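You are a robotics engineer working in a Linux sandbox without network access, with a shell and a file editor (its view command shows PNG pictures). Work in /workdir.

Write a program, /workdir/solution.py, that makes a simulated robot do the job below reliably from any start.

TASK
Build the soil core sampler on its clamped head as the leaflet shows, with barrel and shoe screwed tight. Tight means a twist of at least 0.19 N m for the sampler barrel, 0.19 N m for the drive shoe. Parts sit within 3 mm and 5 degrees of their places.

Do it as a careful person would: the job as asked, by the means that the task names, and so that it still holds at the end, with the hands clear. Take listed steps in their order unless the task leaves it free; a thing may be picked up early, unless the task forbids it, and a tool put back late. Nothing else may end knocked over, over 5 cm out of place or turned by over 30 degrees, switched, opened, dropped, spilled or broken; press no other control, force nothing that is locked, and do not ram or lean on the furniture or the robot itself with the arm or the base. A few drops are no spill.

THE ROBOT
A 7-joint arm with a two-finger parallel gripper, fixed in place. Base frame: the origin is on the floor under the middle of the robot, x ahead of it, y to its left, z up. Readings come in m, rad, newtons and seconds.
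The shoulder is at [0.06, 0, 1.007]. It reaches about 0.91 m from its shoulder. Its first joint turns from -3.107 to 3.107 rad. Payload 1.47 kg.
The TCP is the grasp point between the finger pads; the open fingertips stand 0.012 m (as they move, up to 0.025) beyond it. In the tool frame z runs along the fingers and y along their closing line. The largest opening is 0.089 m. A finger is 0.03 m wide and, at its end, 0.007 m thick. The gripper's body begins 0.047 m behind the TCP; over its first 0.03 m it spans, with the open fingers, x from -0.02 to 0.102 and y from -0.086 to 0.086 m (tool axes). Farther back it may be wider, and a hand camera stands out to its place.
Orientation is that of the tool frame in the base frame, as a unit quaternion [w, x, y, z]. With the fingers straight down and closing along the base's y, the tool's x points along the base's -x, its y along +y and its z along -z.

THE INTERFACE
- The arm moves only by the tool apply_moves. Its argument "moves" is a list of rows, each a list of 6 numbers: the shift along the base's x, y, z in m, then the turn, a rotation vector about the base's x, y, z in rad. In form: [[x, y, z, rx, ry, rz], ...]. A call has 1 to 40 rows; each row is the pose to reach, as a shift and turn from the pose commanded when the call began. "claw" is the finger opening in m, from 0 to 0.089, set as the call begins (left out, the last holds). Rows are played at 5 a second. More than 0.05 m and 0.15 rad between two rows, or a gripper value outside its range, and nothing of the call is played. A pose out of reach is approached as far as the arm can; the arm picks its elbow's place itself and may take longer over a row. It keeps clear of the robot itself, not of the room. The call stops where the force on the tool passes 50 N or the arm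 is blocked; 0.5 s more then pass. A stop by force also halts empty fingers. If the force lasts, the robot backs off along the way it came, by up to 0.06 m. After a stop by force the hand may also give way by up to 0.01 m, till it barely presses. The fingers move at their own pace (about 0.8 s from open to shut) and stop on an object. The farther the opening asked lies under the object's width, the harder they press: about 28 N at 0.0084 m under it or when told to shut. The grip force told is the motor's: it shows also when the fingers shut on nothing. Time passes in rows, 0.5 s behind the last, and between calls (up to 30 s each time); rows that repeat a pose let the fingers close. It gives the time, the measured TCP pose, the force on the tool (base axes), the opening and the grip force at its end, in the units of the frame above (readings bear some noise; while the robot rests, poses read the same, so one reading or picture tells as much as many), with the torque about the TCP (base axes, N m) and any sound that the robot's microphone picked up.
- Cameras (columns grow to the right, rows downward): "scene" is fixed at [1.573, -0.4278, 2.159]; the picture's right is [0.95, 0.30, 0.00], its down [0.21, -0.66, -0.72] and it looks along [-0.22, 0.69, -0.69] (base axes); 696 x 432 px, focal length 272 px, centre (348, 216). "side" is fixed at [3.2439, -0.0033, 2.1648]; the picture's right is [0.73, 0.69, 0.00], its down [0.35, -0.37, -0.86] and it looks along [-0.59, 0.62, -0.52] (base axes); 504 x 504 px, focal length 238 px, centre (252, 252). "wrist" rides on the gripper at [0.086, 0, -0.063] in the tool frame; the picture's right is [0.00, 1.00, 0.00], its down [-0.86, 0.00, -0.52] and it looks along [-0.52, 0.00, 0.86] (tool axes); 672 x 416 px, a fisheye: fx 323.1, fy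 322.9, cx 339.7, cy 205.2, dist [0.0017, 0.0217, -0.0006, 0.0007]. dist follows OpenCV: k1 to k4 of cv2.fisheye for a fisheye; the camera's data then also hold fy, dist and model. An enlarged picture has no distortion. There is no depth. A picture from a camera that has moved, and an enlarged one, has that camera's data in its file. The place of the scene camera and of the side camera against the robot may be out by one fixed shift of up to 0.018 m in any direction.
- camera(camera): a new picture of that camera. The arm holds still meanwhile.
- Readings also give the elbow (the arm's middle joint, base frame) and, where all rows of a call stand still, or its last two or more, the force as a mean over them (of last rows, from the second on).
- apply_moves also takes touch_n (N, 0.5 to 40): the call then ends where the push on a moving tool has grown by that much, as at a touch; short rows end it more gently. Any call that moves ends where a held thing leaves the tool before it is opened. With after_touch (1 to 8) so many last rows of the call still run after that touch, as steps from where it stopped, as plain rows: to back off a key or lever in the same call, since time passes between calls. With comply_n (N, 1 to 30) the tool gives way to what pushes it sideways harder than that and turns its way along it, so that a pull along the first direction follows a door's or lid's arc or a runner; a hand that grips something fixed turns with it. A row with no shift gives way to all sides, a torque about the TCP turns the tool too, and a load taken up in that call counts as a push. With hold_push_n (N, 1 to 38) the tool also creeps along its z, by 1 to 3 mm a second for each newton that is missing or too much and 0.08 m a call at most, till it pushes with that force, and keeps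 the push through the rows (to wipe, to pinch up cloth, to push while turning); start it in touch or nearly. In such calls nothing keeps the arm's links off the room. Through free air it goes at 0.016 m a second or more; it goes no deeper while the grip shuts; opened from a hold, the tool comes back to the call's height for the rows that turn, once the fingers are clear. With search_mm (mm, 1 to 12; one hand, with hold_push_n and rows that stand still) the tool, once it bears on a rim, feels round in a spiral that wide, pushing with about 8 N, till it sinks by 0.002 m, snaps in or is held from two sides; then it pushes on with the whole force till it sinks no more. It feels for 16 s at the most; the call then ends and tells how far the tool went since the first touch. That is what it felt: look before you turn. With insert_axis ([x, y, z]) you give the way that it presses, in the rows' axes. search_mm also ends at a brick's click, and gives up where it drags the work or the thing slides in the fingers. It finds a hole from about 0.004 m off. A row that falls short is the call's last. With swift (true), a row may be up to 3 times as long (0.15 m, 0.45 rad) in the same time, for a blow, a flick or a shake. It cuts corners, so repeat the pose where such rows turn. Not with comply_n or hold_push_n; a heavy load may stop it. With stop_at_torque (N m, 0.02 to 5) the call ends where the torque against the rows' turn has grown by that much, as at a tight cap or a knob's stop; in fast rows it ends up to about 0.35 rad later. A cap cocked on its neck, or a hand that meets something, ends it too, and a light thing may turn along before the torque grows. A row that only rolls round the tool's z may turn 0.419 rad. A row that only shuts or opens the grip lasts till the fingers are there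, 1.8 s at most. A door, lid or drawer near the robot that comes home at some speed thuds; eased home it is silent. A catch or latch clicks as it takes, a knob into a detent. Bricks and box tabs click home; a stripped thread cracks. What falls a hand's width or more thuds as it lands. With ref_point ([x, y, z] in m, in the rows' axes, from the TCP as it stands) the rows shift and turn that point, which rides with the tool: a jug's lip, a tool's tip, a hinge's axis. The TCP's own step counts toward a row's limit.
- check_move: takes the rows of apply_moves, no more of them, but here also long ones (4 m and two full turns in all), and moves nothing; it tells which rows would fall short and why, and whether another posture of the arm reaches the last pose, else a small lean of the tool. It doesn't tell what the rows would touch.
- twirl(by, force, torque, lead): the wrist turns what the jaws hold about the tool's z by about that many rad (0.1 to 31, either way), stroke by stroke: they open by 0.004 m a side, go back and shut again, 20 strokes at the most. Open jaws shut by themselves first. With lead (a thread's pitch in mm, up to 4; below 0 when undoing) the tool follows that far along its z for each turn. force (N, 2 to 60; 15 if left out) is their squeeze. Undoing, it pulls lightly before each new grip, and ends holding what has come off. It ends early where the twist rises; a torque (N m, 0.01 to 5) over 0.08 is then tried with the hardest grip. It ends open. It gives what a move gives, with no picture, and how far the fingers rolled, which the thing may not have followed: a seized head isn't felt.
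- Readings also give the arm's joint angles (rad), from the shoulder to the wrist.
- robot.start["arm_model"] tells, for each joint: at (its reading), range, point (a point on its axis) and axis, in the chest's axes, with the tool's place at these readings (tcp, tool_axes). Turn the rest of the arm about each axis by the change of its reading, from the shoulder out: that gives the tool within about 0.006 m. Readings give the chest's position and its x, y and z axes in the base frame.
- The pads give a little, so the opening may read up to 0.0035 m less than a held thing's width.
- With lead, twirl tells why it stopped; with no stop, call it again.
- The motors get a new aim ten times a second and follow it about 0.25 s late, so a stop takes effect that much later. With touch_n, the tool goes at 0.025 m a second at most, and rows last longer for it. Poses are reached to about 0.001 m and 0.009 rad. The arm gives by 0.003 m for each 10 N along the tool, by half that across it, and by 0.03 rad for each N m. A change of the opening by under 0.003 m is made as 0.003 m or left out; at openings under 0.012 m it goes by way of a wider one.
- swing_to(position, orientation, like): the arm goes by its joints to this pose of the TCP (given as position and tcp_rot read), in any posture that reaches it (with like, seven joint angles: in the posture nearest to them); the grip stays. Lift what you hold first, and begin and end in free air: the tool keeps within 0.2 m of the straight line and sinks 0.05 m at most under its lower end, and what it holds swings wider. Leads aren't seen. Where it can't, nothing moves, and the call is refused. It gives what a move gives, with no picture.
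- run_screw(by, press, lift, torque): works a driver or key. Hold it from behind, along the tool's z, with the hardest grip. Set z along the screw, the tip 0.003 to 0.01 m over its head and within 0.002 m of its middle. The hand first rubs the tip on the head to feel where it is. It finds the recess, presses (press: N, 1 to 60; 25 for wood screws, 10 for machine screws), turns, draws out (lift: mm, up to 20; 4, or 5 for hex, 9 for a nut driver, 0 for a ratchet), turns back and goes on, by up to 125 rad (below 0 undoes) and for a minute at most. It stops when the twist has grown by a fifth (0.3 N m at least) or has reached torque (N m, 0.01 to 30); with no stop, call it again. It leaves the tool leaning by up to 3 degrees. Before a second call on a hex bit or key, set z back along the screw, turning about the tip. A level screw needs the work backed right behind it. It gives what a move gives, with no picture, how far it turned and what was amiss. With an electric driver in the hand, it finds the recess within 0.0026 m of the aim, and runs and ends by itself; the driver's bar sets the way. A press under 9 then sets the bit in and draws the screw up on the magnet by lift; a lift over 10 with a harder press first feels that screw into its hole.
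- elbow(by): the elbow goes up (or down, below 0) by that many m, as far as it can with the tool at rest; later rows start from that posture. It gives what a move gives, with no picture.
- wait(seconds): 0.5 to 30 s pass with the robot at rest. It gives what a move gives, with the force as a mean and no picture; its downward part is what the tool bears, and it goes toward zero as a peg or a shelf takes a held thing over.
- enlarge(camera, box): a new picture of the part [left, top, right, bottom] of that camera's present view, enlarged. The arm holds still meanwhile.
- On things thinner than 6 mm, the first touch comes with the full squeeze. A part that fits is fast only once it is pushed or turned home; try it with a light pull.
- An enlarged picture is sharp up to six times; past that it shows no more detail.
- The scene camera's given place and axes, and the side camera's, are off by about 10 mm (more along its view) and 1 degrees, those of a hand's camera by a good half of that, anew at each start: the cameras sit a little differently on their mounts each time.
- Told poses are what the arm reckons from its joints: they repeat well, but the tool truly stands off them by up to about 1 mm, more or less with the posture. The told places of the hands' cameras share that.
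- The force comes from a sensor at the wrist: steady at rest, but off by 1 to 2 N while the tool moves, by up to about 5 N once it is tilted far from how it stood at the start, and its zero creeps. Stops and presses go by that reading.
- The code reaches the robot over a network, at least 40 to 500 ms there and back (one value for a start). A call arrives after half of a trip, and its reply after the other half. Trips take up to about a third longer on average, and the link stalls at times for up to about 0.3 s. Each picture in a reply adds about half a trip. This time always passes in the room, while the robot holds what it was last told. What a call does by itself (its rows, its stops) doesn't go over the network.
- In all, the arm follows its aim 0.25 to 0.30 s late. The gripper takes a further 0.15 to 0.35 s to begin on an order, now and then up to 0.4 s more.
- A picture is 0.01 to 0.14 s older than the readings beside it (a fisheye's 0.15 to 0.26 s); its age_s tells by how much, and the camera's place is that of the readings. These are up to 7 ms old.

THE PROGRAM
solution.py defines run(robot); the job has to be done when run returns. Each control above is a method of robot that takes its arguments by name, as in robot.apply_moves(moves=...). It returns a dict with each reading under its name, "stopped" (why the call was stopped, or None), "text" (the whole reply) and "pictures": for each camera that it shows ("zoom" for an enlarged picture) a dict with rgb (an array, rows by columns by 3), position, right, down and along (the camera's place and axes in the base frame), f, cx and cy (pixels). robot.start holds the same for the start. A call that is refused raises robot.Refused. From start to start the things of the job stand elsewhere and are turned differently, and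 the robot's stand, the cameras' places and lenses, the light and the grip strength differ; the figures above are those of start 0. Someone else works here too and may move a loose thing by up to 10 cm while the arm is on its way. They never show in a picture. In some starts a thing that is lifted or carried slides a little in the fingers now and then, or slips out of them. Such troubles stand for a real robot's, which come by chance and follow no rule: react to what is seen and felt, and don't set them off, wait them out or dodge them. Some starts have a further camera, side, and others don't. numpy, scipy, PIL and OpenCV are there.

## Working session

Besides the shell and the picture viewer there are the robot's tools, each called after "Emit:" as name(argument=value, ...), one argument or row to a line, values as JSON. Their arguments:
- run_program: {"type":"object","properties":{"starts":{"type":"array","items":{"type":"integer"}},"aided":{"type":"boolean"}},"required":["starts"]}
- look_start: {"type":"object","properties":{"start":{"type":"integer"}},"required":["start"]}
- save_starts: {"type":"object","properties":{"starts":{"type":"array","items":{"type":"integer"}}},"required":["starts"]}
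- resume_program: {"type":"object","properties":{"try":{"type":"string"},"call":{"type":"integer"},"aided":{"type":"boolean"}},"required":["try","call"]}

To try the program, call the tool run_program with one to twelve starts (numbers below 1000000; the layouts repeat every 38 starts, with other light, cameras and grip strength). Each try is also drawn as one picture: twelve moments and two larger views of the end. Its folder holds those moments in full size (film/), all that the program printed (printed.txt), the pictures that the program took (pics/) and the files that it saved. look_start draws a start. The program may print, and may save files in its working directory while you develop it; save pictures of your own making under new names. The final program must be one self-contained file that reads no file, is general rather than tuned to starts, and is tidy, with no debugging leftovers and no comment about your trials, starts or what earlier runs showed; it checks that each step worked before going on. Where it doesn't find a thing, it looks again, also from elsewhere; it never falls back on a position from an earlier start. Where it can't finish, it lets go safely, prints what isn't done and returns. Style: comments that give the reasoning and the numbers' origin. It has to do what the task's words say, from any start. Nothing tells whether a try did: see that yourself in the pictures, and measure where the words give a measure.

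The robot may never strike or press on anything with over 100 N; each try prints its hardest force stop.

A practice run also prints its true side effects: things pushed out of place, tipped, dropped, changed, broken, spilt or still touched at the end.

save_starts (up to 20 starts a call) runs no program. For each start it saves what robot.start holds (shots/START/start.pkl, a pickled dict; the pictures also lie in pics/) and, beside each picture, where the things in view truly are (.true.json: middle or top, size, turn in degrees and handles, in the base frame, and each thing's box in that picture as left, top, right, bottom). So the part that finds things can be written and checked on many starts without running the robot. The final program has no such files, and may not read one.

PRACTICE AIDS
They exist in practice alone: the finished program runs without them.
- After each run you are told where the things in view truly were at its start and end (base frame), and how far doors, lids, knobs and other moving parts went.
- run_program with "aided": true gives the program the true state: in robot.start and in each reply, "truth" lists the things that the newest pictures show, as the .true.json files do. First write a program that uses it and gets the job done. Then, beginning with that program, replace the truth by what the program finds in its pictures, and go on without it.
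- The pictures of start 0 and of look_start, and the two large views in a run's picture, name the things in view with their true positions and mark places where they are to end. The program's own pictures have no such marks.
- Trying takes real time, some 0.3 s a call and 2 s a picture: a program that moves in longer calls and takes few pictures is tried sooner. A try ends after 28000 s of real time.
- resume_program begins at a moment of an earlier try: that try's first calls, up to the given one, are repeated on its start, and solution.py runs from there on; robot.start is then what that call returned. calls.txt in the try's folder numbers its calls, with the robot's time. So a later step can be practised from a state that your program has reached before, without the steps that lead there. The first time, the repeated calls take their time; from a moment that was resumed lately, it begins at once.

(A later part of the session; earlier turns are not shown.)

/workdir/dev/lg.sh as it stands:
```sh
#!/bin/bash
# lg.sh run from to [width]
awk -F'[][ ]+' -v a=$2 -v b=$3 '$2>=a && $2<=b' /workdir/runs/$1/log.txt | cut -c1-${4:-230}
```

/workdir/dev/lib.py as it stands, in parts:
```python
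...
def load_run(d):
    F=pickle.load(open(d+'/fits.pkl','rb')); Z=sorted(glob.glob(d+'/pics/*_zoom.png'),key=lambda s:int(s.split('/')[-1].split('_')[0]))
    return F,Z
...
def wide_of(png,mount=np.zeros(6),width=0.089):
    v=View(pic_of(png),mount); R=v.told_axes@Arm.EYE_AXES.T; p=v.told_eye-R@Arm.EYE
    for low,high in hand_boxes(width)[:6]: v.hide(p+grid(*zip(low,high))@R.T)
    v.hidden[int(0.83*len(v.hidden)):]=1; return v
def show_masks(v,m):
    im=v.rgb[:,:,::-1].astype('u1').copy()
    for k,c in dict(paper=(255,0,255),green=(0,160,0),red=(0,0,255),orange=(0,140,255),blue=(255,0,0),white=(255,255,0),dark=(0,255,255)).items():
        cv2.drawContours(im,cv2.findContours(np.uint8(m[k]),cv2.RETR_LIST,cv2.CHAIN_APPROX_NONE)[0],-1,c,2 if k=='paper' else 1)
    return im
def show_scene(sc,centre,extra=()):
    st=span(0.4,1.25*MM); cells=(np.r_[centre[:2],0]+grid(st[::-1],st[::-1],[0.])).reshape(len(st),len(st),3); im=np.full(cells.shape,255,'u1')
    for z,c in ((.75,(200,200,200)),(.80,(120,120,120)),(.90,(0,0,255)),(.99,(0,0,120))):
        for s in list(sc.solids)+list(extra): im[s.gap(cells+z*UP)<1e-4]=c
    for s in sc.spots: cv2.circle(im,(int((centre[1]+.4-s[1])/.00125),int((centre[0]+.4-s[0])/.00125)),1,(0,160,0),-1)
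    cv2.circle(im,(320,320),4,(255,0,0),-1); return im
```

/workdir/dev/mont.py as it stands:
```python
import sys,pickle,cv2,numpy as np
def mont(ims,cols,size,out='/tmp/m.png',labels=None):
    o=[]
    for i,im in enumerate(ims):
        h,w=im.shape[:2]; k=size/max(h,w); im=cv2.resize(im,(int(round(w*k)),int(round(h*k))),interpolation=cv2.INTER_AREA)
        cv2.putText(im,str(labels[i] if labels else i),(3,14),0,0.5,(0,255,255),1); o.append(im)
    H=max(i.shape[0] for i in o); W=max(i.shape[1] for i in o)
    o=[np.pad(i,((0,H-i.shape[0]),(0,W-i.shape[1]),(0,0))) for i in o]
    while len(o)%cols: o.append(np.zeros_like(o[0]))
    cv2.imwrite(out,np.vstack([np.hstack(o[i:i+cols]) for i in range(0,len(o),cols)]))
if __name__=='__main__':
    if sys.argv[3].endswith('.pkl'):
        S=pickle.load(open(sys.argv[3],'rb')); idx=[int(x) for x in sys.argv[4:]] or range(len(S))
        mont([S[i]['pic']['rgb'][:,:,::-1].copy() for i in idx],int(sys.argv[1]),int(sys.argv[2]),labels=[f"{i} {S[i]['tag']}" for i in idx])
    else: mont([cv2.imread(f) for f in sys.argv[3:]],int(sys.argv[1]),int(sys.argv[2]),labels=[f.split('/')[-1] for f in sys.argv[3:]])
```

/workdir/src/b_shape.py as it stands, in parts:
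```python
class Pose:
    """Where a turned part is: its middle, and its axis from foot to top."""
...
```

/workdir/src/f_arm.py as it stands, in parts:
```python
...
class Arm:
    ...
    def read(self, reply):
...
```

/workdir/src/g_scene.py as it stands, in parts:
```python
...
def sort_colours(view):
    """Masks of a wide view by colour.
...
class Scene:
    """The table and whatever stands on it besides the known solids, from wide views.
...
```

```bash
cd /workdir; dev/lg.sh 017_start43 44 68 260; echo ...; dev/lg.sh 017_start43 118 150 260 | grep -v "swing<travel<survey"; echo; dev/lg.sh 017_start39 83 99 260 | grep -v "swing<travel<survey"
```

```text
[ 45   53.9] fit pic22 fit_on_table<fit_either_way<spot sampler barrel sup 0.58 [0.6152 0.1024 0.7641] [-0.349  0.937  0.007] moved [-0.1 -0.2  0.2] n 405 true-err [12.2 -0.6  1.1] tilt 90
[ 45   53.9] fit pic22 fit_on_table<fit_either_way<spot sampler barrel sup 0.29 [0.6156 0.1026 0.7639] [ 0.343 -0.939  0.005] moved [0.3 0.  0. ] n 384 true-err [12.6 -0.4  0.9] tilt 90
[ 46   53.9] fit pic23 fit_on_table<fit_either_way<spot sampler barrel sup 0.27 [ 0.8546 -0.0176  0.7639] [ 0.721  0.693 -0.001] moved [ 0.4 -0.   0. ] n 381 true-err [ 251.6 -120.6    0.9] tilt 90
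[ 46   53.9] fit pic23 fit_on_table<fit_either_way<spot sampler barrel sup 0.20 [ 0.857  -0.0163  0.7639] [-0.585 -0.811  0.001] moved [ 0.4 -0.4  0. ] n 382 true-err [ 254.  -119.3    0.9] tilt 90
[ 47   53.9] fit pic24 fit_on_table<fit_either_way<spot sampler barrel sup 0.33 [ 0.8679 -0.0348  0.7639] [0.715 0.699 0.007] moved [0.  0.1 0. ] n 382 true-err [ 264.9 -137.8    0.9] tilt 90
[ 47   53.9] fit pic24 fit_on_table<fit_either_way<spot sampler barrel sup 0.21 [ 0.8746 -0.0311  0.7639] [-0.699 -0.715 -0.005] moved [ 0.3 -0.2  0. ] n 413 true-err [ 271.6 -134.1    0.9] tilt 90
[ 48   53.9] fit pic25 fit_on_table<fit_either_way<spot drive shoe sup 0.45 [0.6037 0.4446 0.7591] [-0.001 -0.008  1.   ] moved [-0.2 -0.   0.1] n 296 true-err [12.7  6.6  0.1] tilt 0
[ 48   53.9] fit pic25 fit_on_table<fit_either_way<spot drive shoe sup 0.16 [0.6047 0.4456 0.759 ] [ 0.001  0.001 -1.   ] moved [-0.1  0.2  0. ] n 264 true-err [13.7  7.6  0. ] tilt 0
[ 49   53.9] fit pic26 fit_on_table<fit_either_way<spot core catcher sup 0.69 [0.5341 0.3818 0.7479] [ 0.   -0.01  1.  ] moved [0.  0.5 0.1] n 200 true-err [11.1  3.8 -0.1] tilt 0
[ 49   53.9] fit pic26 fit_on_table<fit_either_way<spot core catcher sup 0.34 [0.5338 0.3851 0.7478] [ 0.002 -0.003 -1.   ] moved [-0.3 -0.3  0. ] n 150 true-err [10.8  7.1 -0.2] tilt 0
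[ 50   61.9] swing swing<travel<survey {} p [0.5422, 0.2263, 1.0516] F [0.0, 0.0, 0.2] T [-0.01, 0.04, -0.02] w 0.0887 q [0.433, -0.182, 0.009, 2.204, -0.01, 0.579, 0.028]
[ 51   63.0] swing swing<travel<survey {} p [0.5626, 0.3252, 1.051] F [-0.2, 0.1, 0.2] T [-0.01, 0.01, -0.05] w 0.0887 q [0.497, 0.038, 0.079, 1.967, -0.009, 0.599, 0.007]
[ 53   63.0] fit pic28 fit_on_table<fit_either_way<spot drive shoe sup 0.51 [0.6027 0.4439 0.7591] [-0.005 -0.008  1.   ] moved [-0.4 -0.2  0.1] n 310 true-err [11.7  5.9  0.1] tilt 0
[ 53   63.0] fit pic28 fit_on_table<fit_either_way<spot drive shoe sup 0.27 [0.6036 0.4389 0.759 ] [ 0.002  0.    -1.   ] moved [-0.3  0.4 -0. ] n 228 true-err [12.6  0.9 -0. ] tilt 0
[ 53   63.0] survey {'piston': [0.512, 0.248, 0.752], 'catcher': [0.534, 0.382, 0.748]} cpu 12.7
[ 53   63.0] direct ejector piston cost 1.6 slant -10.0 mid [-1.2  0.  27.5] q [ 0.48  0.36  0.01  2.24  0.12  0.38 -0.4 ] cpu 0.1
[ 54   69.7] apply claw<pick<bring {'n': 2, 'd': [0.0, 0.0, 0.0, 0.0, 0.0, 0.0], 'claw': 0.0388} p [0.5623, 0.3255, 1.0516] F [-0.2, 0.1, 0.0] T [-0.01, 0.0, -0.03] w 0.0393
[ 55   70.8] swing swing<travel<travel_to {} p [0.5316, 0.2819, 0.9449] F [-0.4, -0.4, -0.4] T [0.05, -0.05, -0.01] w 0.0393 q [0.461, 0.07, 0.072, 2.152, 0.044, 0.562, -0.182]
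[ 56   72.0] swing swing<travel<travel_to {} p [0.5015, 0.2385, 0.8383] F [0.0, 0.2, 0.0] T [-0.02, -0.01, -0.01] w 0.0393 q [0.487, 0.197, -0.003, 2.255, 0.096, 0.527, -0.382]
[ 57   72.0] fit pic29 fit_on_table<look_on_table<pick ejector piston sup 0.74 [0.5094 0.2488 0.7527] [-0.005 -0.007  1.   ] moved [-0.1  0.5  0.7] n 130 true-err [9.4 5.8 0.7] tilt 0
[ 58   73.2] apply move_in<pick<bring {'n': 1, 'd': [-1.0, -0.1, -10.8, 10.9, -4.2, 0.0]} p [0.5006, 0.2381, 0.8278] F [0.0, 0.0, -0.1] T [-0.01, 0.0, 0.01] w 0.0393
[ 59   75.9] apply move_in<pick<bring {'n': 10, 'd': [6.0, 6.6, -47.5, -1.6, -3.3, 0.2], 'touch_n': 4.0} p [0.5062, 0.2445, 0.7798] F [-1.8, -2.2, 1.2] T [-0.01, 0.03, 0.04] w 0.0393
[ 60   75.9] fit pic30 fit_on_table<look_on_table<pick ejector piston sup 0.89 [0.5089 0.2481 0.7537] [ 0.    -0.003  1.   ] moved [0.3 0.8 1. ] n 130 true-err [8.9 5.1 1.7] tilt 0
[ 61   77.0] apply settle<pick<bring {'n': 1, 'd': [0.1, -0.2, 1.1, 0.0, 0.0, 0.0]} p [0.5062, 0.2446, 0.7799] F [-1.8, -1.7, -1.2] T [-0.03, 0.03, 0.05] w 0.0393
[ 62   78.0] apply settle<pick<bring {'n': 1, 'd': [0.1, -0.2, 1.0, 0.0, 0.0, 0.0]} p [0.5062, 0.2446, 0.7811] F [-2.0, -1.9, -1.7] T [-0.07, 0.04, 0.06] w 0.0393
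[ 63   79.5] apply claw<pick<bring {'n': 2, 'd': [0.0, 0.0, 0.0, 0.0, 0.0, 0.0], 'claw': 0.014800000000000002} p [0.5053, 0.2455, 0.7823] F [-4.6, -1.3, 0.3] T [0.01, 0.1, 0.09] w 0.0248
[ 64   80.7] apply pick<bring<advance {'n': 3, 'd': [0.0, 0.0, 18.0, 0.0, 0.0, 0.0]} p [0.5069, 0.2444, 0.8002] F [0.0, 0.0, -0.3] T [0.0, 0.0, 0.0] w 0.0248
[ 65   80.7] fit pic31 look_in_hand<pick<bring ejector piston sup 0.12 [0.5094 0.2486 0.772 ] [-0.006  0.002  1.   ] moved [-0.   0.1  0.2] n 113 true-err [6.4 7.6 2. ] tilt 0
[ 65   80.7] fit pic31 look_in_hand<pick<bring ejector piston sup 0.16 [0.5025 0.2414 0.7588] [0.079 0.087 0.993] moved [-0.1 -0.1  0. ] n 130 true-err [ -0.5   0.4 -11.2] tilt 0
[ 65   80.7] PRINT ejector piston: it can't be made out in the fingers
[ 65   80.7] direct ejector piston cost 0.3 slant 0.0 mid [ 0.   0.  27.6] q [ 0.83  0.44 -0.    2.04 -0.    0.66  0.05] cpu 0.1
[ 65   80.7] two_step ejector piston cost 0.4 slant -10.3 mid [-1.4  0.  28.4] to [0.4104 0.3843 0.753 ] [0. 0. 1.] cpu 0.1
[ 66   85.5] apply glide<travel<travel_to {'n': 17, 'd': [-98.3, 136.7, 11.0, -0.9, 7.4, 259.4]} p [0.4083, 0.3818, 0.8112] F [0.0, 0.1, -0.2] T [-0.01, 0.0, 0.0] w 0.0248
[ 67   85.5] fit pic32 look_in_hand<put_down<make_safe ejector piston sup 0.09 [0.4101 0.3863 0.7826] [0.002 0.    1.   ] moved [-0.1 -0.  -0.1] n 113 true-err [4.1 9.3 1.6] tilt 0
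[ 67   85.5] fit pic32 look_in_hand<put_down<make_safe ejector piston sup 0.14 [0.4114 0.3881 0.7882] [-0.286 -0.491  0.823] moved [0.1 0.  0.1] n 86 true-err [ 5.4 11.1  7.2] tilt 0
[ 68   88.1] apply make_safe<run<run {'n': 15, 'd': [-0.0, -0.0, -70.8, 0.0, 0.0, 0.0], 'touch_n': 4.0} p [0.408, 0.3818, 0.7821] F [0.2, 0.2, 0.3] T [-0.04, 0.06, 0.0] w 0.0248 stopped in row 8: the force on the tool changed by as much as was asked; the comma
...
[118  152.7] apply move_in<pick<bring {'n': 1, 'd': [1.2, -3.9, -11.1, 1.4, 0.2, -0.0]} p [0.3944, 0.4291, 0.8284] F [0.2, -0.1, 0.2] T [0.0, 0.01, 0.0] w 0.0385
[119  155.3] apply move_in<pick<bring {'n': 10, 'd': [-0.8, 0.9, -48.5, 2.8, -0.4, -0.2], 'touch_n': 4.0} p [0.394, 0.43, 0.78] F [0.2, 0.0, 0.1] T [0.0, 0.02, -0.02] w 0.0385
[120  155.3] fit pic55 fit_on_table<look_on_table<pick ejector piston sup 0.95 [0.3928 0.4313 0.7523] [0.002 0.004 1.   ] moved [-0.2 -0.1 -0.6] n 130 true-err [8.8 5.3 0.3] tilt 0
[121  156.5] apply settle<pick<bring {'n': 1, 'd': [-0.5, -0.1, 0.7, 0.0, 0.0, 0.0]} p [0.394, 0.43, 0.7802] F [0.2, 0.0, -0.1] T [0.0, 0.02, 0.0] w 0.0385
[122  157.4] apply settle<pick<bring {'n': 1, 'd': [-0.5, -0.1, 0.5, 0.0, 0.0, 0.0]} p [0.3931, 0.4292, 0.7813] F [0.3, 0.0, -0.1] T [0.0, 0.04, 0.0] w 0.0385
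[123  158.3] apply settle<pick<bring {'n': 1, 'd': [0.1, 0.5, -0.2, 0.0, 0.0, 0.0]} p [0.3931, 0.4311, 0.7813] F [0.1, -0.1, 0.0] T [0.01, 0.01, 0.02] w 0.0385
[124  159.1] apply settle<pick<bring {'n': 1, 'd': [0.1, -0.9, -0.2, 0.0, 0.0, 0.0]} p [0.3931, 0.4292, 0.7812] F [0.4, 0.1, 0.0] T [-0.01, 0.05, -0.01] w 0.0385
[125  160.0] apply settle<pick<bring {'n': 1, 'd': [0.1, 0.5, -0.2, 0.0, 0.0, 0.0]} p [0.3939, 0.43, 0.7804] F [0.3, 0.0, 0.0] T [-0.01, 0.03, -0.01] w 0.0385
[126  160.9] apply settle<pick<bring {'n': 1, 'd': [-0.5, -0.1, 0.4, 0.0, 0.0, 0.0]} p [0.393, 0.4296, 0.7814] F [0.3, -0.1, 0.2] T [0.0, 0.03, 0.0] w 0.0385
[127  162.5] apply claw<pick<bring {'n': 2, 'd': [0.0, 0.0, 0.0, 0.0, 0.0, 0.0], 'claw': 0.014800000000000002} p [0.3929, 0.4296, 0.7812] F [0.1, -0.1, 0.0] T [0.0, 0.0, 0.0] w 0.0248
[128  163.8] apply pick<bring<advance {'n': 3, 'd': [0.0, 0.0, 18.0, 0.0, 0.0, 0.0]} p [0.392, 0.4303, 0.7993] F [0.2, 0.0, -0.2] T [0.01, 0.03, -0.02] w 0.0248
[129  163.8] fit pic56 look_in_hand<pick<bring ejector piston sup 0.12 [0.3923 0.4315 0.7708] [-0.    -0.004  1.   ] moved [ 0.1 -0.2  0. ] n 109 true-err [6.3 7.5 0.8] tilt 0
[129  163.8] fit pic56 look_in_hand<pick<bring ejector piston sup 0.29 [0.3977 0.4372 0.7795] [-0.334 -0.337  0.88 ] moved [-0.2 -0.1 -0.3] n 74 true-err [11.7 13.2  9.5] tilt 0
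[129  163.8] PRINT ejector piston: it can't be made out in the fingers
[129  163.8] direct ejector piston cost 0.3 slant 0.0 mid [ 0.   0.  27.6] q [ 0.83  0.44 -0.    2.04 -0.    0.66  0.05] cpu 0.1
[129  163.8] two_step ejector piston cost 0.3 slant -0.2 mid [ 0.4  0.  27.8] to [0.4104 0.3843 0.753 ] [0. 0. 1.] cpu 0.1
[130  166.2] apply glide<travel<travel_to {'n': 6, 'd': [18.0, -46.4, 11.5, -0.1, -5.0, 1.4]} p [0.4112, 0.3829, 0.8091] F [0.3, -0.1, -0.4] T [0.01, 0.04, 0.01] w 0.0145 stopped in row 6: the held thing left the tool; the commanded pose is now the measured on
[131  168.1] apply back_out<make_safe<run {'n': 6, 'd': [-0.2, -0.4, 60.0, 0.0, 0.0, 0.0]} p [0.4111, 0.3827, 0.8696] F [0.2, 0.2, -0.1] T [-0.03, 0.02, -0.02] w 0.0145
[135  170.7] fit pic58 fit_on_table<fit_either_way<spot drive shoe sup 0.39 [0.6062 0.4464 0.7591] [-0.006 -0.006  1.   ] moved [0.5 0.2 0.1] n 324 true-err [15.2  8.4  0.1] tilt 0
[135  170.7] fit pic58 fit_on_table<fit_either_way<spot drive shoe sup 0.31 [0.597  0.4434 0.759 ] [ 0.  0. -1.] moved [-0.8 -0.4 -0. ] n 247 true-err [ 6.   5.4 -0. ] tilt 0
[136  170.7] fit pic59 fit_on_table<fit_either_way<spot drive shoe sup 0.20 [0.3015 0.4198 0.759 ] [0.003 0.001 1.   ] moved [ 0.1  0.1 -0. ] n 310 true-err [-289.5  -18.2   -0. ] tilt 0
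[136  170.7] fit pic59 fit_on_table<fit_either_way<spot drive shoe sup 0.14 [0.305  0.4217 0.759 ] [-0.     0.001 -1.   ] moved [ 0.4 -0.4  0. ] n 226 true-err [-286.   -16.3    0. ] tilt 0
[137  170.7] fit pic60 fit_on_table<fit_either_way<spot core liner sup 0.54 [0.3096 0.4191 0.78  ] [-0.014 -0.002  1.   ] moved [ 0.3  0.  -0. ] n 275 true-err [ 8.6  7.1 -0. ] tilt 0
[137  170.7] fit pic60 fit_on_table<fit_either_way<spot core liner sup 0.55 [0.3096 0.4191 0.78  ] [ 0.017  0.003 -1.   ] moved [ 0.3  0.  -0. ] n 202 true-err [ 8.6  7.1 -0. ] tilt 0
[138  170.7] fit pic61 fit_on_table<fit_either_way<spot ejector piston sup 0.69 [0.409  0.4111 0.752 ] [-0.006 -0.003  1.   ] moved [-0.3 -0.4  0. ] n 140 true-err [10.   7.1  0. ] tilt 0
[138  170.7] fit pic61 fit_on_table<fit_either_way<spot ejector piston sup 0.75 [0.4089 0.411  0.752 ] [ 0.005  0.003 -1.   ] moved [-0.4 -0.5  0. ] n 88 true-err [9.9 7.  0. ] tilt 0
[142  179.2] fit pic63 fit_on_table<fit_either_way<spot drive shoe sup 0.44 [0.6036 0.4446 0.7591] [-0.002 -0.01   1.   ] moved [0.3 0.1 0.1] n 296 true-err [12.6  6.6  0.1] tilt 0
[142  179.2] fit pic63 fit_on_table<fit_either_way<spot drive shoe sup 0.13 [0.6029 0.4351 0.759 ] [-0.001 -0.    -1.   ] moved [ 0.4 -0.6 -0. ] n 266 true-err [11.9 -2.9 -0. ] tilt 0
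[146  183.1] fit pic65 fit_on_table<fit_either_way<spot drive shoe sup 0.46 [0.6026 0.4438 0.7591] [-0.004 -0.006  1.   ] moved [-0.5  0.6  0.1] n 310 true-err [11.6  5.8  0.1] tilt 0
[146  183.1] fit pic65 fit_on_table<fit_either_way<spot drive shoe sup 0.25 [0.6037 0.4389 0.759 ] [ 0.001 -0.001 -1.   ] moved [-0.2  0.5 -0. ] n 228 true-err [12.7  0.9 -0. ] tilt 0
[146  183.1] survey {'piston': [0.409, 0.411, 0.752], 'catcher': [0.534, 0.382, 0.748], 'barrel': [0.614, 0.104, 0.764]} cpu 5.6
[147  186.2] swing swing<travel<travel_to {} p [0.5466, 0.3139, 0.9749] F [0.1, -0.1, 0.2] T [0.02, 0.04, -0.01] w 0.0145 q [0.48, 0.171, 0.098, 1.897, -0.017, 0.803, 0.037]
[148  187.3] swing swing<travel<travel_to {} p [0.5308, 0.3042, 0.8983] F [0.3, -0.1, -0.2] T [0.0, 0.02, 0.0] w 0.0145 q [0.56, 0.367, 0.016, 1.765, -0.005, 1.014, 0.049]
[148  187.3] direct ejector piston none cpu 1.8
[148  187.3] two_step ejector piston none cpu 2.1
[148  187.3] PRINT ejector piston: the fingers can't get at it
[149  192.8] apply back_out<make_safe<run {'n': 5, 'd': [0.2, 0.2, 60.0, 0.0, 0.0, 0.0]} p [0.5307, 0.3041, 0.9587] F [0.2, 0.1, -0.1] T [-0.02, 0.01, 0.0] w 0.0145

[ 84  101.7] survey {'liner': [0.502, 0.299, 0.78], 'catcher': [0.491, 0.384, 0.748], 'barrel': [0.448, 0.196, 0.764], 'shoe': [0.743, 0.037, 0.759]} cpu 4.1
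[ 84  101.7] direct core liner none cpu 2.9
[ 84  101.7] two_step core liner none cpu 3.0
[ 84  101.7] PRINT core liner: the fingers can't get at it
[ 85  110.3] apply back_out<make_safe<run {'n': 5, 'd': [-28.9, -11.1, 51.4, 0.0, 0.0, 0.0]} p [0.5633, 0.1977, 1.1031] F [0.0, 0.0, 0.2] T [0.0, 0.0, 0.02] w 0.0385
[ 89  112.6] fit pic37 fit_on_table<fit_either_way<spot drive shoe sup 0.17 [0.5058 0.2984 0.759 ] [-0.004 -0.     1.   ] moved [ 0.3 -0.1  0. ] n 306 true-err [-236.2  260.4    0. ] tilt 0
[ 89  112.6] fit pic37 fit_on_table<fit_either_way<spot drive shoe sup 0.16 [0.5082 0.306  0.759 ] [ 0.     0.001 -1.   ] moved [0.2 0.3 0. ] n 218 true-err [-233.8  268.     0. ] tilt 0
[ 95  123.1] survey {'liner': [0.502, 0.299, 0.78], 'catcher': [0.491, 0.384, 0.748], 'barrel': [0.448, 0.196, 0.764], 'shoe': [0.743, 0.037, 0.759]} cpu 4.3
[ 96  124.7] swing swing<travel<travel_to {} p [0.5735, 0.2001, 0.9787] F [0.0, 0.0, 0.3] T [0.0, 0.0, 0.01] w 0.0385 q [0.279, 0.073, 0.093, 2.009, 0.003, 0.784, -0.079]
[ 97  126.5] swing swing<travel<travel_to {} p [0.5554, 0.1941, 0.9059] F [0.2, -0.2, 0.5] T [0.03, 0.04, 0.0] w 0.0385 q [0.356, 0.262, 0.019, 1.892, -0.007, 0.984, -0.145]
[ 98  126.5] fit pic40 look_on_head<review<advance ejector piston sup 0.95 [0.5562 0.1942 0.795 ] [0.003 0.002 1.   ] moved [0.2 0.2 0.6] n 119 true-err [ 1.2 -0.8  1. ] tilt 0
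[ 98  126.5] direct core liner none cpu 3.7
[ 98  126.5] two_step core liner none cpu 3.7
[ 98  126.5] PRINT core liner: the fingers can't get at it
[ 99  135.8] apply back_out<make_safe<run {'n': 5, 'd': [-0.1, 0.0, 60.0, 0.0, 0.0, 0.0]} p [0.5555, 0.1941, 0.9661] F [0.3, -0.1, -0.1] T [0.02, 0.05, 0.0] w 0.0385
```

```bash
cd /workdir && dev/lg.sh 017_start43 0 42 200 | grep -v "swing<travel"; grep -h mount runs/01[5-7]*/log.txt | awk '{print}' | grep -E "res \[([0-9. ]+){6,}\]" | cut -c1-170 | tail -0; for d in runs/017*; do echo -n "$d "; grep mount $d/log.txt | tail -1 | cut -c1-170; done
```

```text
[  1    1.0] apply find_head<advance<run {'n': 2, 'd': [0.0, 0.0, 49.5, 0.0, 0.0, 0.0], 'claw': 0.089} p [0.1715, 0.3221, 1.1399] F [0.0, -0.2, -0.1] T [0.03, 0.0, 0.0] w 0.0887
[  2    4.1] swing swing<find_head<advance {} p [0.2425, 0.5283, 1.0519] F [-0.1, -0.1, -0.2] T [0.05, 0.01, -0.01] w 0.0887 q [1.127, -0.096, 0.106, 2.115, 0.024, 0.579, -0.019]
[  4    6.7] swing swing<find_head<advance {} p [-0.0592, 0.5462, 1.0524] F [0.2, 0.1, -0.2] T [0.03, 0.02, 0.0] w 0.0887 q [1.724, -0.096, 0.058, 2.115, 0.016, 0.578, -0.014]
[  6    9.8] swing swing<find_head<advance {} p [0.4908, 0.3561, 1.0514] F [-0.1, -0.1, -0.3] T [0.03, 0.02, -0.01] w 0.0887 q [0.682, -0.094, 0.009, 2.117, -0.003, 0.578, 0.005]
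[  8    9.8] fit pic4 sight_head<find_head<advance head sup 0.90 [0.529  0.308  0.7959] [0. 0. 1.] moved [-0.2  2.2 11.6] n 406 
[  8    9.8] fit pic4 sight_head<find_head<advance head sup 0.91 [0.529  0.3082 0.7968] [0. 0. 1.] moved [-0.   0.2  0.9] n 406 
[  8    9.8] mount [ 0.  0. -0.  0. -0. -0.] head [0.5293 0.3054 0.7843] res [0.]
[  9   12.0] swing swing<calibrate<advance {} p [0.3647, 0.3689, 1.0515] F [0.1, 0.0, -0.2] T [0.02, 0.04, -0.01] w 0.0887 q [0.855, -0.372, 0.024, 2.382, 0.009, 0.585, -0.003]
[ 11   13.9] swing swing<calibrate<advance {} p [0.52, 0.131, 1.0515] F [-0.1, 0.0, 0.3] T [-0.01, 0.03, -0.03] w 0.0887 q [0.281, -0.372, -0.003, 2.382, 0.005, 0.585, -0.003]
[ 13   16.3] swing swing<calibrate<advance {} p [0.562, 0.325, 1.0523] F [-0.2, 0.1, 0.1] T [-0.01, 0.02, -0.03] w 0.0887 q [0.422, 0.033, 0.154, 1.972, -0.016, 0.593, 0.012]
[ 16   19.8] apply calibrate<advance<run {'n': 1, 'd': [0.0, 0.0, 0.0, 0.0, 0.0, 0.0]} p [0.5289, 0.3056, 0.9237] F [-0.1, 0.1, 0.0] T [-0.03, -0.02, -0.01] w 0.0887
[ 17   19.8] fit pic8 sight_head<calibrate<advance head sup 0.91 [0.5329 0.3087 0.7898] [0. 0. 1.] moved [2.4 2.2 5.6] n 365 
[ 17   19.8] fit pic8 sight_head<calibrate<advance head sup 0.92 [0.5329 0.3087 0.7899] [0. 0. 1.] moved [0. 0. 0.] n 365 
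[ 17   19.8] mount [ 1.4  0.8  3.7  7.3  0.  -2.7] head [0.5317 0.3064 0.7843] res [0.08 0.09]
[ 19   23.8] apply calibrate<advance<run {'n': 1, 'd': [0.0, 0.0, 0.0, 0.0, 0.0, 0.0]} p [0.4599, 0.3434, 0.8797] F [0.0, 0.0, -0.3] T [0.01, -0.02, 0.0] w 0.0887
[ 20   23.8] fit pic9 sight_head<calibrate<advance head sup 0.83 [0.5322 0.3065 0.787 ] [0. 0. 1.] moved [-0.7  1.3  2.8] n 346 
[ 20   23.8] fit pic9 sight_head<calibrate<advance head sup 0.83 [0.5322 0.3065 0.787 ] [0. 0. 1.] moved [-0. -0. -0.] n 346 
[ 20   23.8] mount [ 1.  -1.1  5.7  2.5  1.3 -6.3] head [0.5321 0.3069 0.7843] res [0.06 0.17 0.12]
[ 22   26.3] apply calibrate<advance<run {'n': 1, 'd': [0.0, 0.0, 0.0, 0.0, 0.0, 0.0]} p [0.5364, 0.2266, 0.8791] F [-0.2, -0.1, 0.0] T [0.01, -0.02, 0.0] w 0.0887
[ 23   26.3] fit pic10 sight_head<calibrate<advance head sup 0.92 [0.5317 0.3067 0.7847] [0. 0. 1.] moved [-0.4 -0.1  0.4] n 346 
[ 23   26.3] fit pic10 sight_head<calibrate<advance head sup 0.93 [0.5317 0.3067 0.7847] [0. 0. 1.] moved [0. 0. 0.] n 346 
[ 23   26.3] mount [ 1.3 -0.5  6.4  0.7  2.  -3.3] head [0.5314 0.3057 0.7843] res [0.08 0.28 0.11 0.1 ]
[ 25   29.0] apply calibrate<advance<run {'n': 1, 'd': [0.0, 0.0, 0.0, 0.0, 0.0, 0.0]} p [0.5689, 0.3302, 0.8694] F [-0.3, 0.1, 0.1] T [-0.01, -0.05, -0.01] w 0.0887
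[ 26   29.0] fit pic11 sight_head<calibrate<advance head sup 0.90 [0.531  0.3054 0.7829] [0. 0. 1.] moved [-1.1 -1.1 -1.4] n 342 
[ 26   29.0] fit pic11 sight_head<calibrate<advance head sup 0.91 [0.5311 0.3054 0.7829] [0. 0. 1.] moved [0. 0. 0.] n 342 
[ 26   29.0] mount [ 2.   0.8  6.9 -0.5  1.7 -3.2] head [0.5304 0.3043 0.7843] res [0.12 0.12 0.25 0.25 0.39]
[ 28   33.5] apply calibrate<advance<run {'n': 1, 'd': [0.0, 0.0, 0.0, 0.0, 0.0, 0.0]} p [0.5304, 0.3045, 0.8695] F [0.0, 0.0, 0.0] T [0.0, 0.0, 0.01] w 0.0887
[ 29   33.5] fit pic12 sight_head<calibrate<advance head sup 0.14 [0.5211 0.3076 0.7849] [0. 0. 1.] moved [-1.3  0.1  0.7] n 346 
[ 29   33.5] fit pic12 sight_head<calibrate<advance head sup 0.13 [0.5211 0.3076 0.7848] [0. 0. 1.] moved [ 0.  -0.  -0.1] n 346 
[ 31   40.3] apply calibrate<advance<run {'n': 1, 'd': [0.0, 0.0, 0.0, 0.0, 0.0, 0.0]} p [0.5306, 0.3041, 0.8695] F [-0.1, 0.1, -0.3] T [-0.02, -0.02, 0.0] w 0.0887
[ 32   40.3] fit pic13 sight_head<calibrate<advance head sup 0.11 [0.5224 0.298  0.7841] [0. 0. 1.] moved [ 0.   0.1 -0.1] n 344 
[ 32   40.3] fit pic13 sight_head<calibrate<advance head sup 0.10 [0.5225 0.298  0.7842] [0. 0. 1.] moved [ 0. -0.  0.] n 344 
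[ 36   44.8] fit pic15 fit_on_table<fit_either_way<spot sampler barrel sup 0.17 [0.5082 0.1639 0.7639] [ 0.019  1.    -0.   ] moved [-0.1 -0.4  0. ] n 347 true-err [-94.8  60.9   0.9] tilt 90
[ 36   44.8] fit pic15 fit_on_table<fit_either_way<spot sampler barrel sup 0.26 [0.508  0.1583 0.7639] [-0.036 -0.999  0.001] moved [-0.3 -0.4  0. ] n 232 true-err [-95.   55.3   0.9] tilt 90
[ 37   44.8] fit pic16 fit_on_table<fit_either_way<spot drive shoe sup 0.35 [0.6055 0.4462 0.759 ] [ 0.002 -0.003  1.   ] moved [-0.1  0.3  0. ] n 322 true-err [14.5  8.2  0. ] tilt 0
[ 37   44.8] fit pic16 fit_on_table<fit_either_way<spot drive shoe sup 0.29 [0.5971 0.443  0.759 ] [-0.002  0.002 -1.   ] moved [-1.3  0.3 -0. ] n 247 true-err [ 6.1  5.  -0. ] tilt 0
[ 38   44.8] fit pic17 fit_on_table<fit_either_way<spot drive shoe sup 0.22 [0.3014 0.4192 0.759 ] [0.004 0.    1.   ] moved [-0.5 -0.1 -0. ] n 310 true-err [-289.6  -18.8   -0. ] tilt 0
[ 38   44.8] fit pic17 fit_on_table<fit_either_way<spot drive shoe sup 0.12 [0.3042 0.418  0.759 ] [ 0.001  0.001 -1.   ] moved [0.6 0.4 0. ] n 226 true-err [-286.8  -20.     0. ] tilt 0
[ 39   44.8] fit pic18 fit_on_table<fit_either_way<spot core liner sup 0.53 [0.3096 0.4189 0.78  ] [-0.014 -0.002  1.   ] moved [ 0.4  0.4 -0. ] n 275 true-err [ 8.6  6.9 -0. ] tilt 0
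[ 39   44.8] fit pic18 fit_on_table<fit_either_way<spot core liner sup 0.56 [0.3096 0.4188 0.78  ] [ 0.017  0.002 -1.   ] moved [ 0.4  0.4 -0. ] n 202 true-err [ 8.6  6.8 -0. ] tilt 0
[ 40   44.8] fit pic19 fit_on_table<fit_either_way<spot ejector piston sup 0.77 [0.5119 0.2484 0.7521] [-0.002  0.002  1.   ] moved [-0.2 -0.   0.1] n 134 true-err [11.9  5.4  0.1] tilt 0
[ 40   44.8] fit pic19 fit_on_table<fit_either_way<spot ejector piston sup 0.78 [0.5114 0.249  0.752 ] [ 0.    -0.002 -1.   ] moved [ 0.2 -0.2  0. ] n 102 true-err [11.4  6.   0. ] tilt 0
[ 41   44.8] fit pic20 fit_on_table<fit_either_way<spot core catcher sup 0.56 [0.5352 0.3842 0.7478] [-0.003 -0.     1.   ] moved [ 0.  -0.1  0.1] n 187 true-err [12.2  6.2 -0.2] tilt 0
[ 41   44.8] fit pic20 fit_on_table<fit_either_way<spot core catcher sup 0.40 [0.5375 0.3845 0.7478] [ 0.001 -0.002 -1.   ] moved [-0.   0.2  0. ] n 145 true-err [14.5  6.5 -0.2] tilt 0
runs/017_start38 [ 28   38.5] mount [-3.7  1.  -5.1  4.9 13.2  1.7] head [0.6257 0.2647 0.7843] res [0.12 0.07 0.17 0.13 0.23 0.04 0.04]
runs/017_start39 [ 28   33.3] mount [-1.2 -0.3 -0.8  2.1  1.8 -4. ] head [0.556  0.194  0.7843] res [0.01 0.17 0.13 0.07 0.15 0.22 0.22]
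runs/017_start40 [ 32   50.0] mount [ -3.9   5.   -0.7   3.6 -12.8   0.1] head [0.52   0.3001 0.7843] res [0.13 0.02 0.13 0.18 0.09 0.   0.01]
runs/017_start42 [ 28   35.6] mount [  1.    0.8   1.    2.    2.7 -15.5] head [0.6263 0.2644 0.7843] res [0.05 0.13 0.19 0.12 0.04 0.16 0.15]
runs/017_start43 [ 26   29.0] mount [ 2.   0.8  6.9 -0.5  1.7 -3.2] head [0.5304 0.3043 0.7843] res [0.12 0.12 0.25 0.25 0.39]
runs/017_start47 [ 31   38.2] mount [ 5.2  0.  -4.4 -1.5  5.6 -4.3] head [0.5912 0.2293 0.7843] res [0.02 0.05 0.11 0.03 0.14 0.08 0.05]
runs/017_start52 [ 28   40.1] mount [-2.4  1.4 -7.3  2.1 -8.5  2.2] head [0.5918 0.1589 0.7843] res [0.02 0.03 0.15 0.19 0.12 0.1  0.12]
runs/017_start53 [ 28   39.6] mount [-1.3  3.6 -4.7  3.   5.5 -1.7] head [0.5192 0.2999 0.7843] res [0.06 0.23 0.09 0.22 0.15 0.17 0.14]
runs/017_start56 [ 32   36.4] mount [ 1.9  5.2  2.5 -6.3  0.2 -2. ] head [0.6255 0.3345 0.7843] res [0.06 0.08 0.23 0.15 0.31 0.04 0.03]
runs/017_start66 [ 28   39.1] mount [-5.6  1.8 -4.4  7.3 20.5  2.5] head [0.5555 0.3367 0.7843] res [0.11 0.13 0.07 0.11 0.07 0.03 0.02]
runs/017_start67 [ 28   32.9] mount [ 1.3  2.9 -7.6  2.7 -2.1 -2.8] head [0.5812 0.2934 0.7843] res [0.08 0.28 0.01 0.18 0.17 0.07 0.07]
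runs/017_start8 [ 28   32.6] mount [ 1.4 -0.   7.8  3.2 -1.3  4.7] head [0.4845 0.2649 0.7843] res [0.05 0.25 0.46 0.33 0.38 0.18 0.22]
```

```bash
cd /workdir && cat > dev/scene.py <<'E'
# scene.py RUN first_pic_n last_pic_n : masks of the wide views among these pictures, and the scene from them
exec(open('/workdir/dev/lib.py').read())
import re
def mount_of(d):
    l=[x for x in open(d+'/log.txt') if '] mount' in x][-1]; a=re.findall(r'\[([^\]]*)\]',l)
    return np.array(a[1].split(),float)/1e3,Pose(np.array(a[2].split(),float))
def wides(d,a,b):
    F,Z=load_run(d); m,h=mount_of(d); out=[]
    for z in Z[a-1:b]:
        j=json.load(open(z[:-3]+'json'))
        if j['f']<480 and j['position'][2]>1.1: v=wide_of(z,m,0.04); out.append((v,sort_colours(v)))
    return out,h
if __name__=='__main__' and len(sys.argv)>3:
    S,h=wides('runs/'+sys.argv[1],int(sys.argv[2]),int(sys.argv[3])); sc=Scene(S,h.middle,[]); S=S[:5]
    mont([show_masks(*s) for s in S]+[show_scene(sc,h.middle)],2 if len(S)<4 else 3,640 if len(S)<4 else 520)
E
grep -n "pic3[0-9]" runs/017_start39/log.txt | cut -c1-120 | head -12; python3 dev/scene.py 017_start39 31 35
```

```text
91:[ 70   83.4] fit pic30 look_in_hand<push_on<put_on ejector piston sup 0.95 [0.5564 0.1943 0.7949] [-0.     0.001  1. 
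96:[ 74   88.0] fit pic31 look_on_head<drive_home<advance ejector piston sup 0.98 [0.5565 0.1941 0.7947] [ 0.    -0.002 
100:[ 78   91.5] fit pic33 fit_on_table<fit_either_way<spot drive shoe sup 0.20 [0.5058 0.2989 0.759 ] [-0.003  0.001  1
101:[ 78   91.5] fit pic33 fit_on_table<fit_either_way<spot drive shoe sup 0.11 [0.5058 0.292  0.759 ] [ 0.001  0.001 -1
113:[ 89  112.6] fit pic37 fit_on_table<fit_either_way<spot drive shoe sup 0.17 [0.5058 0.2984 0.759 ] [-0.004 -0.     1
114:[ 89  112.6] fit pic37 fit_on_table<fit_either_way<spot drive shoe sup 0.16 [0.5082 0.306  0.759 ] [ 0.     0.001 -1
```

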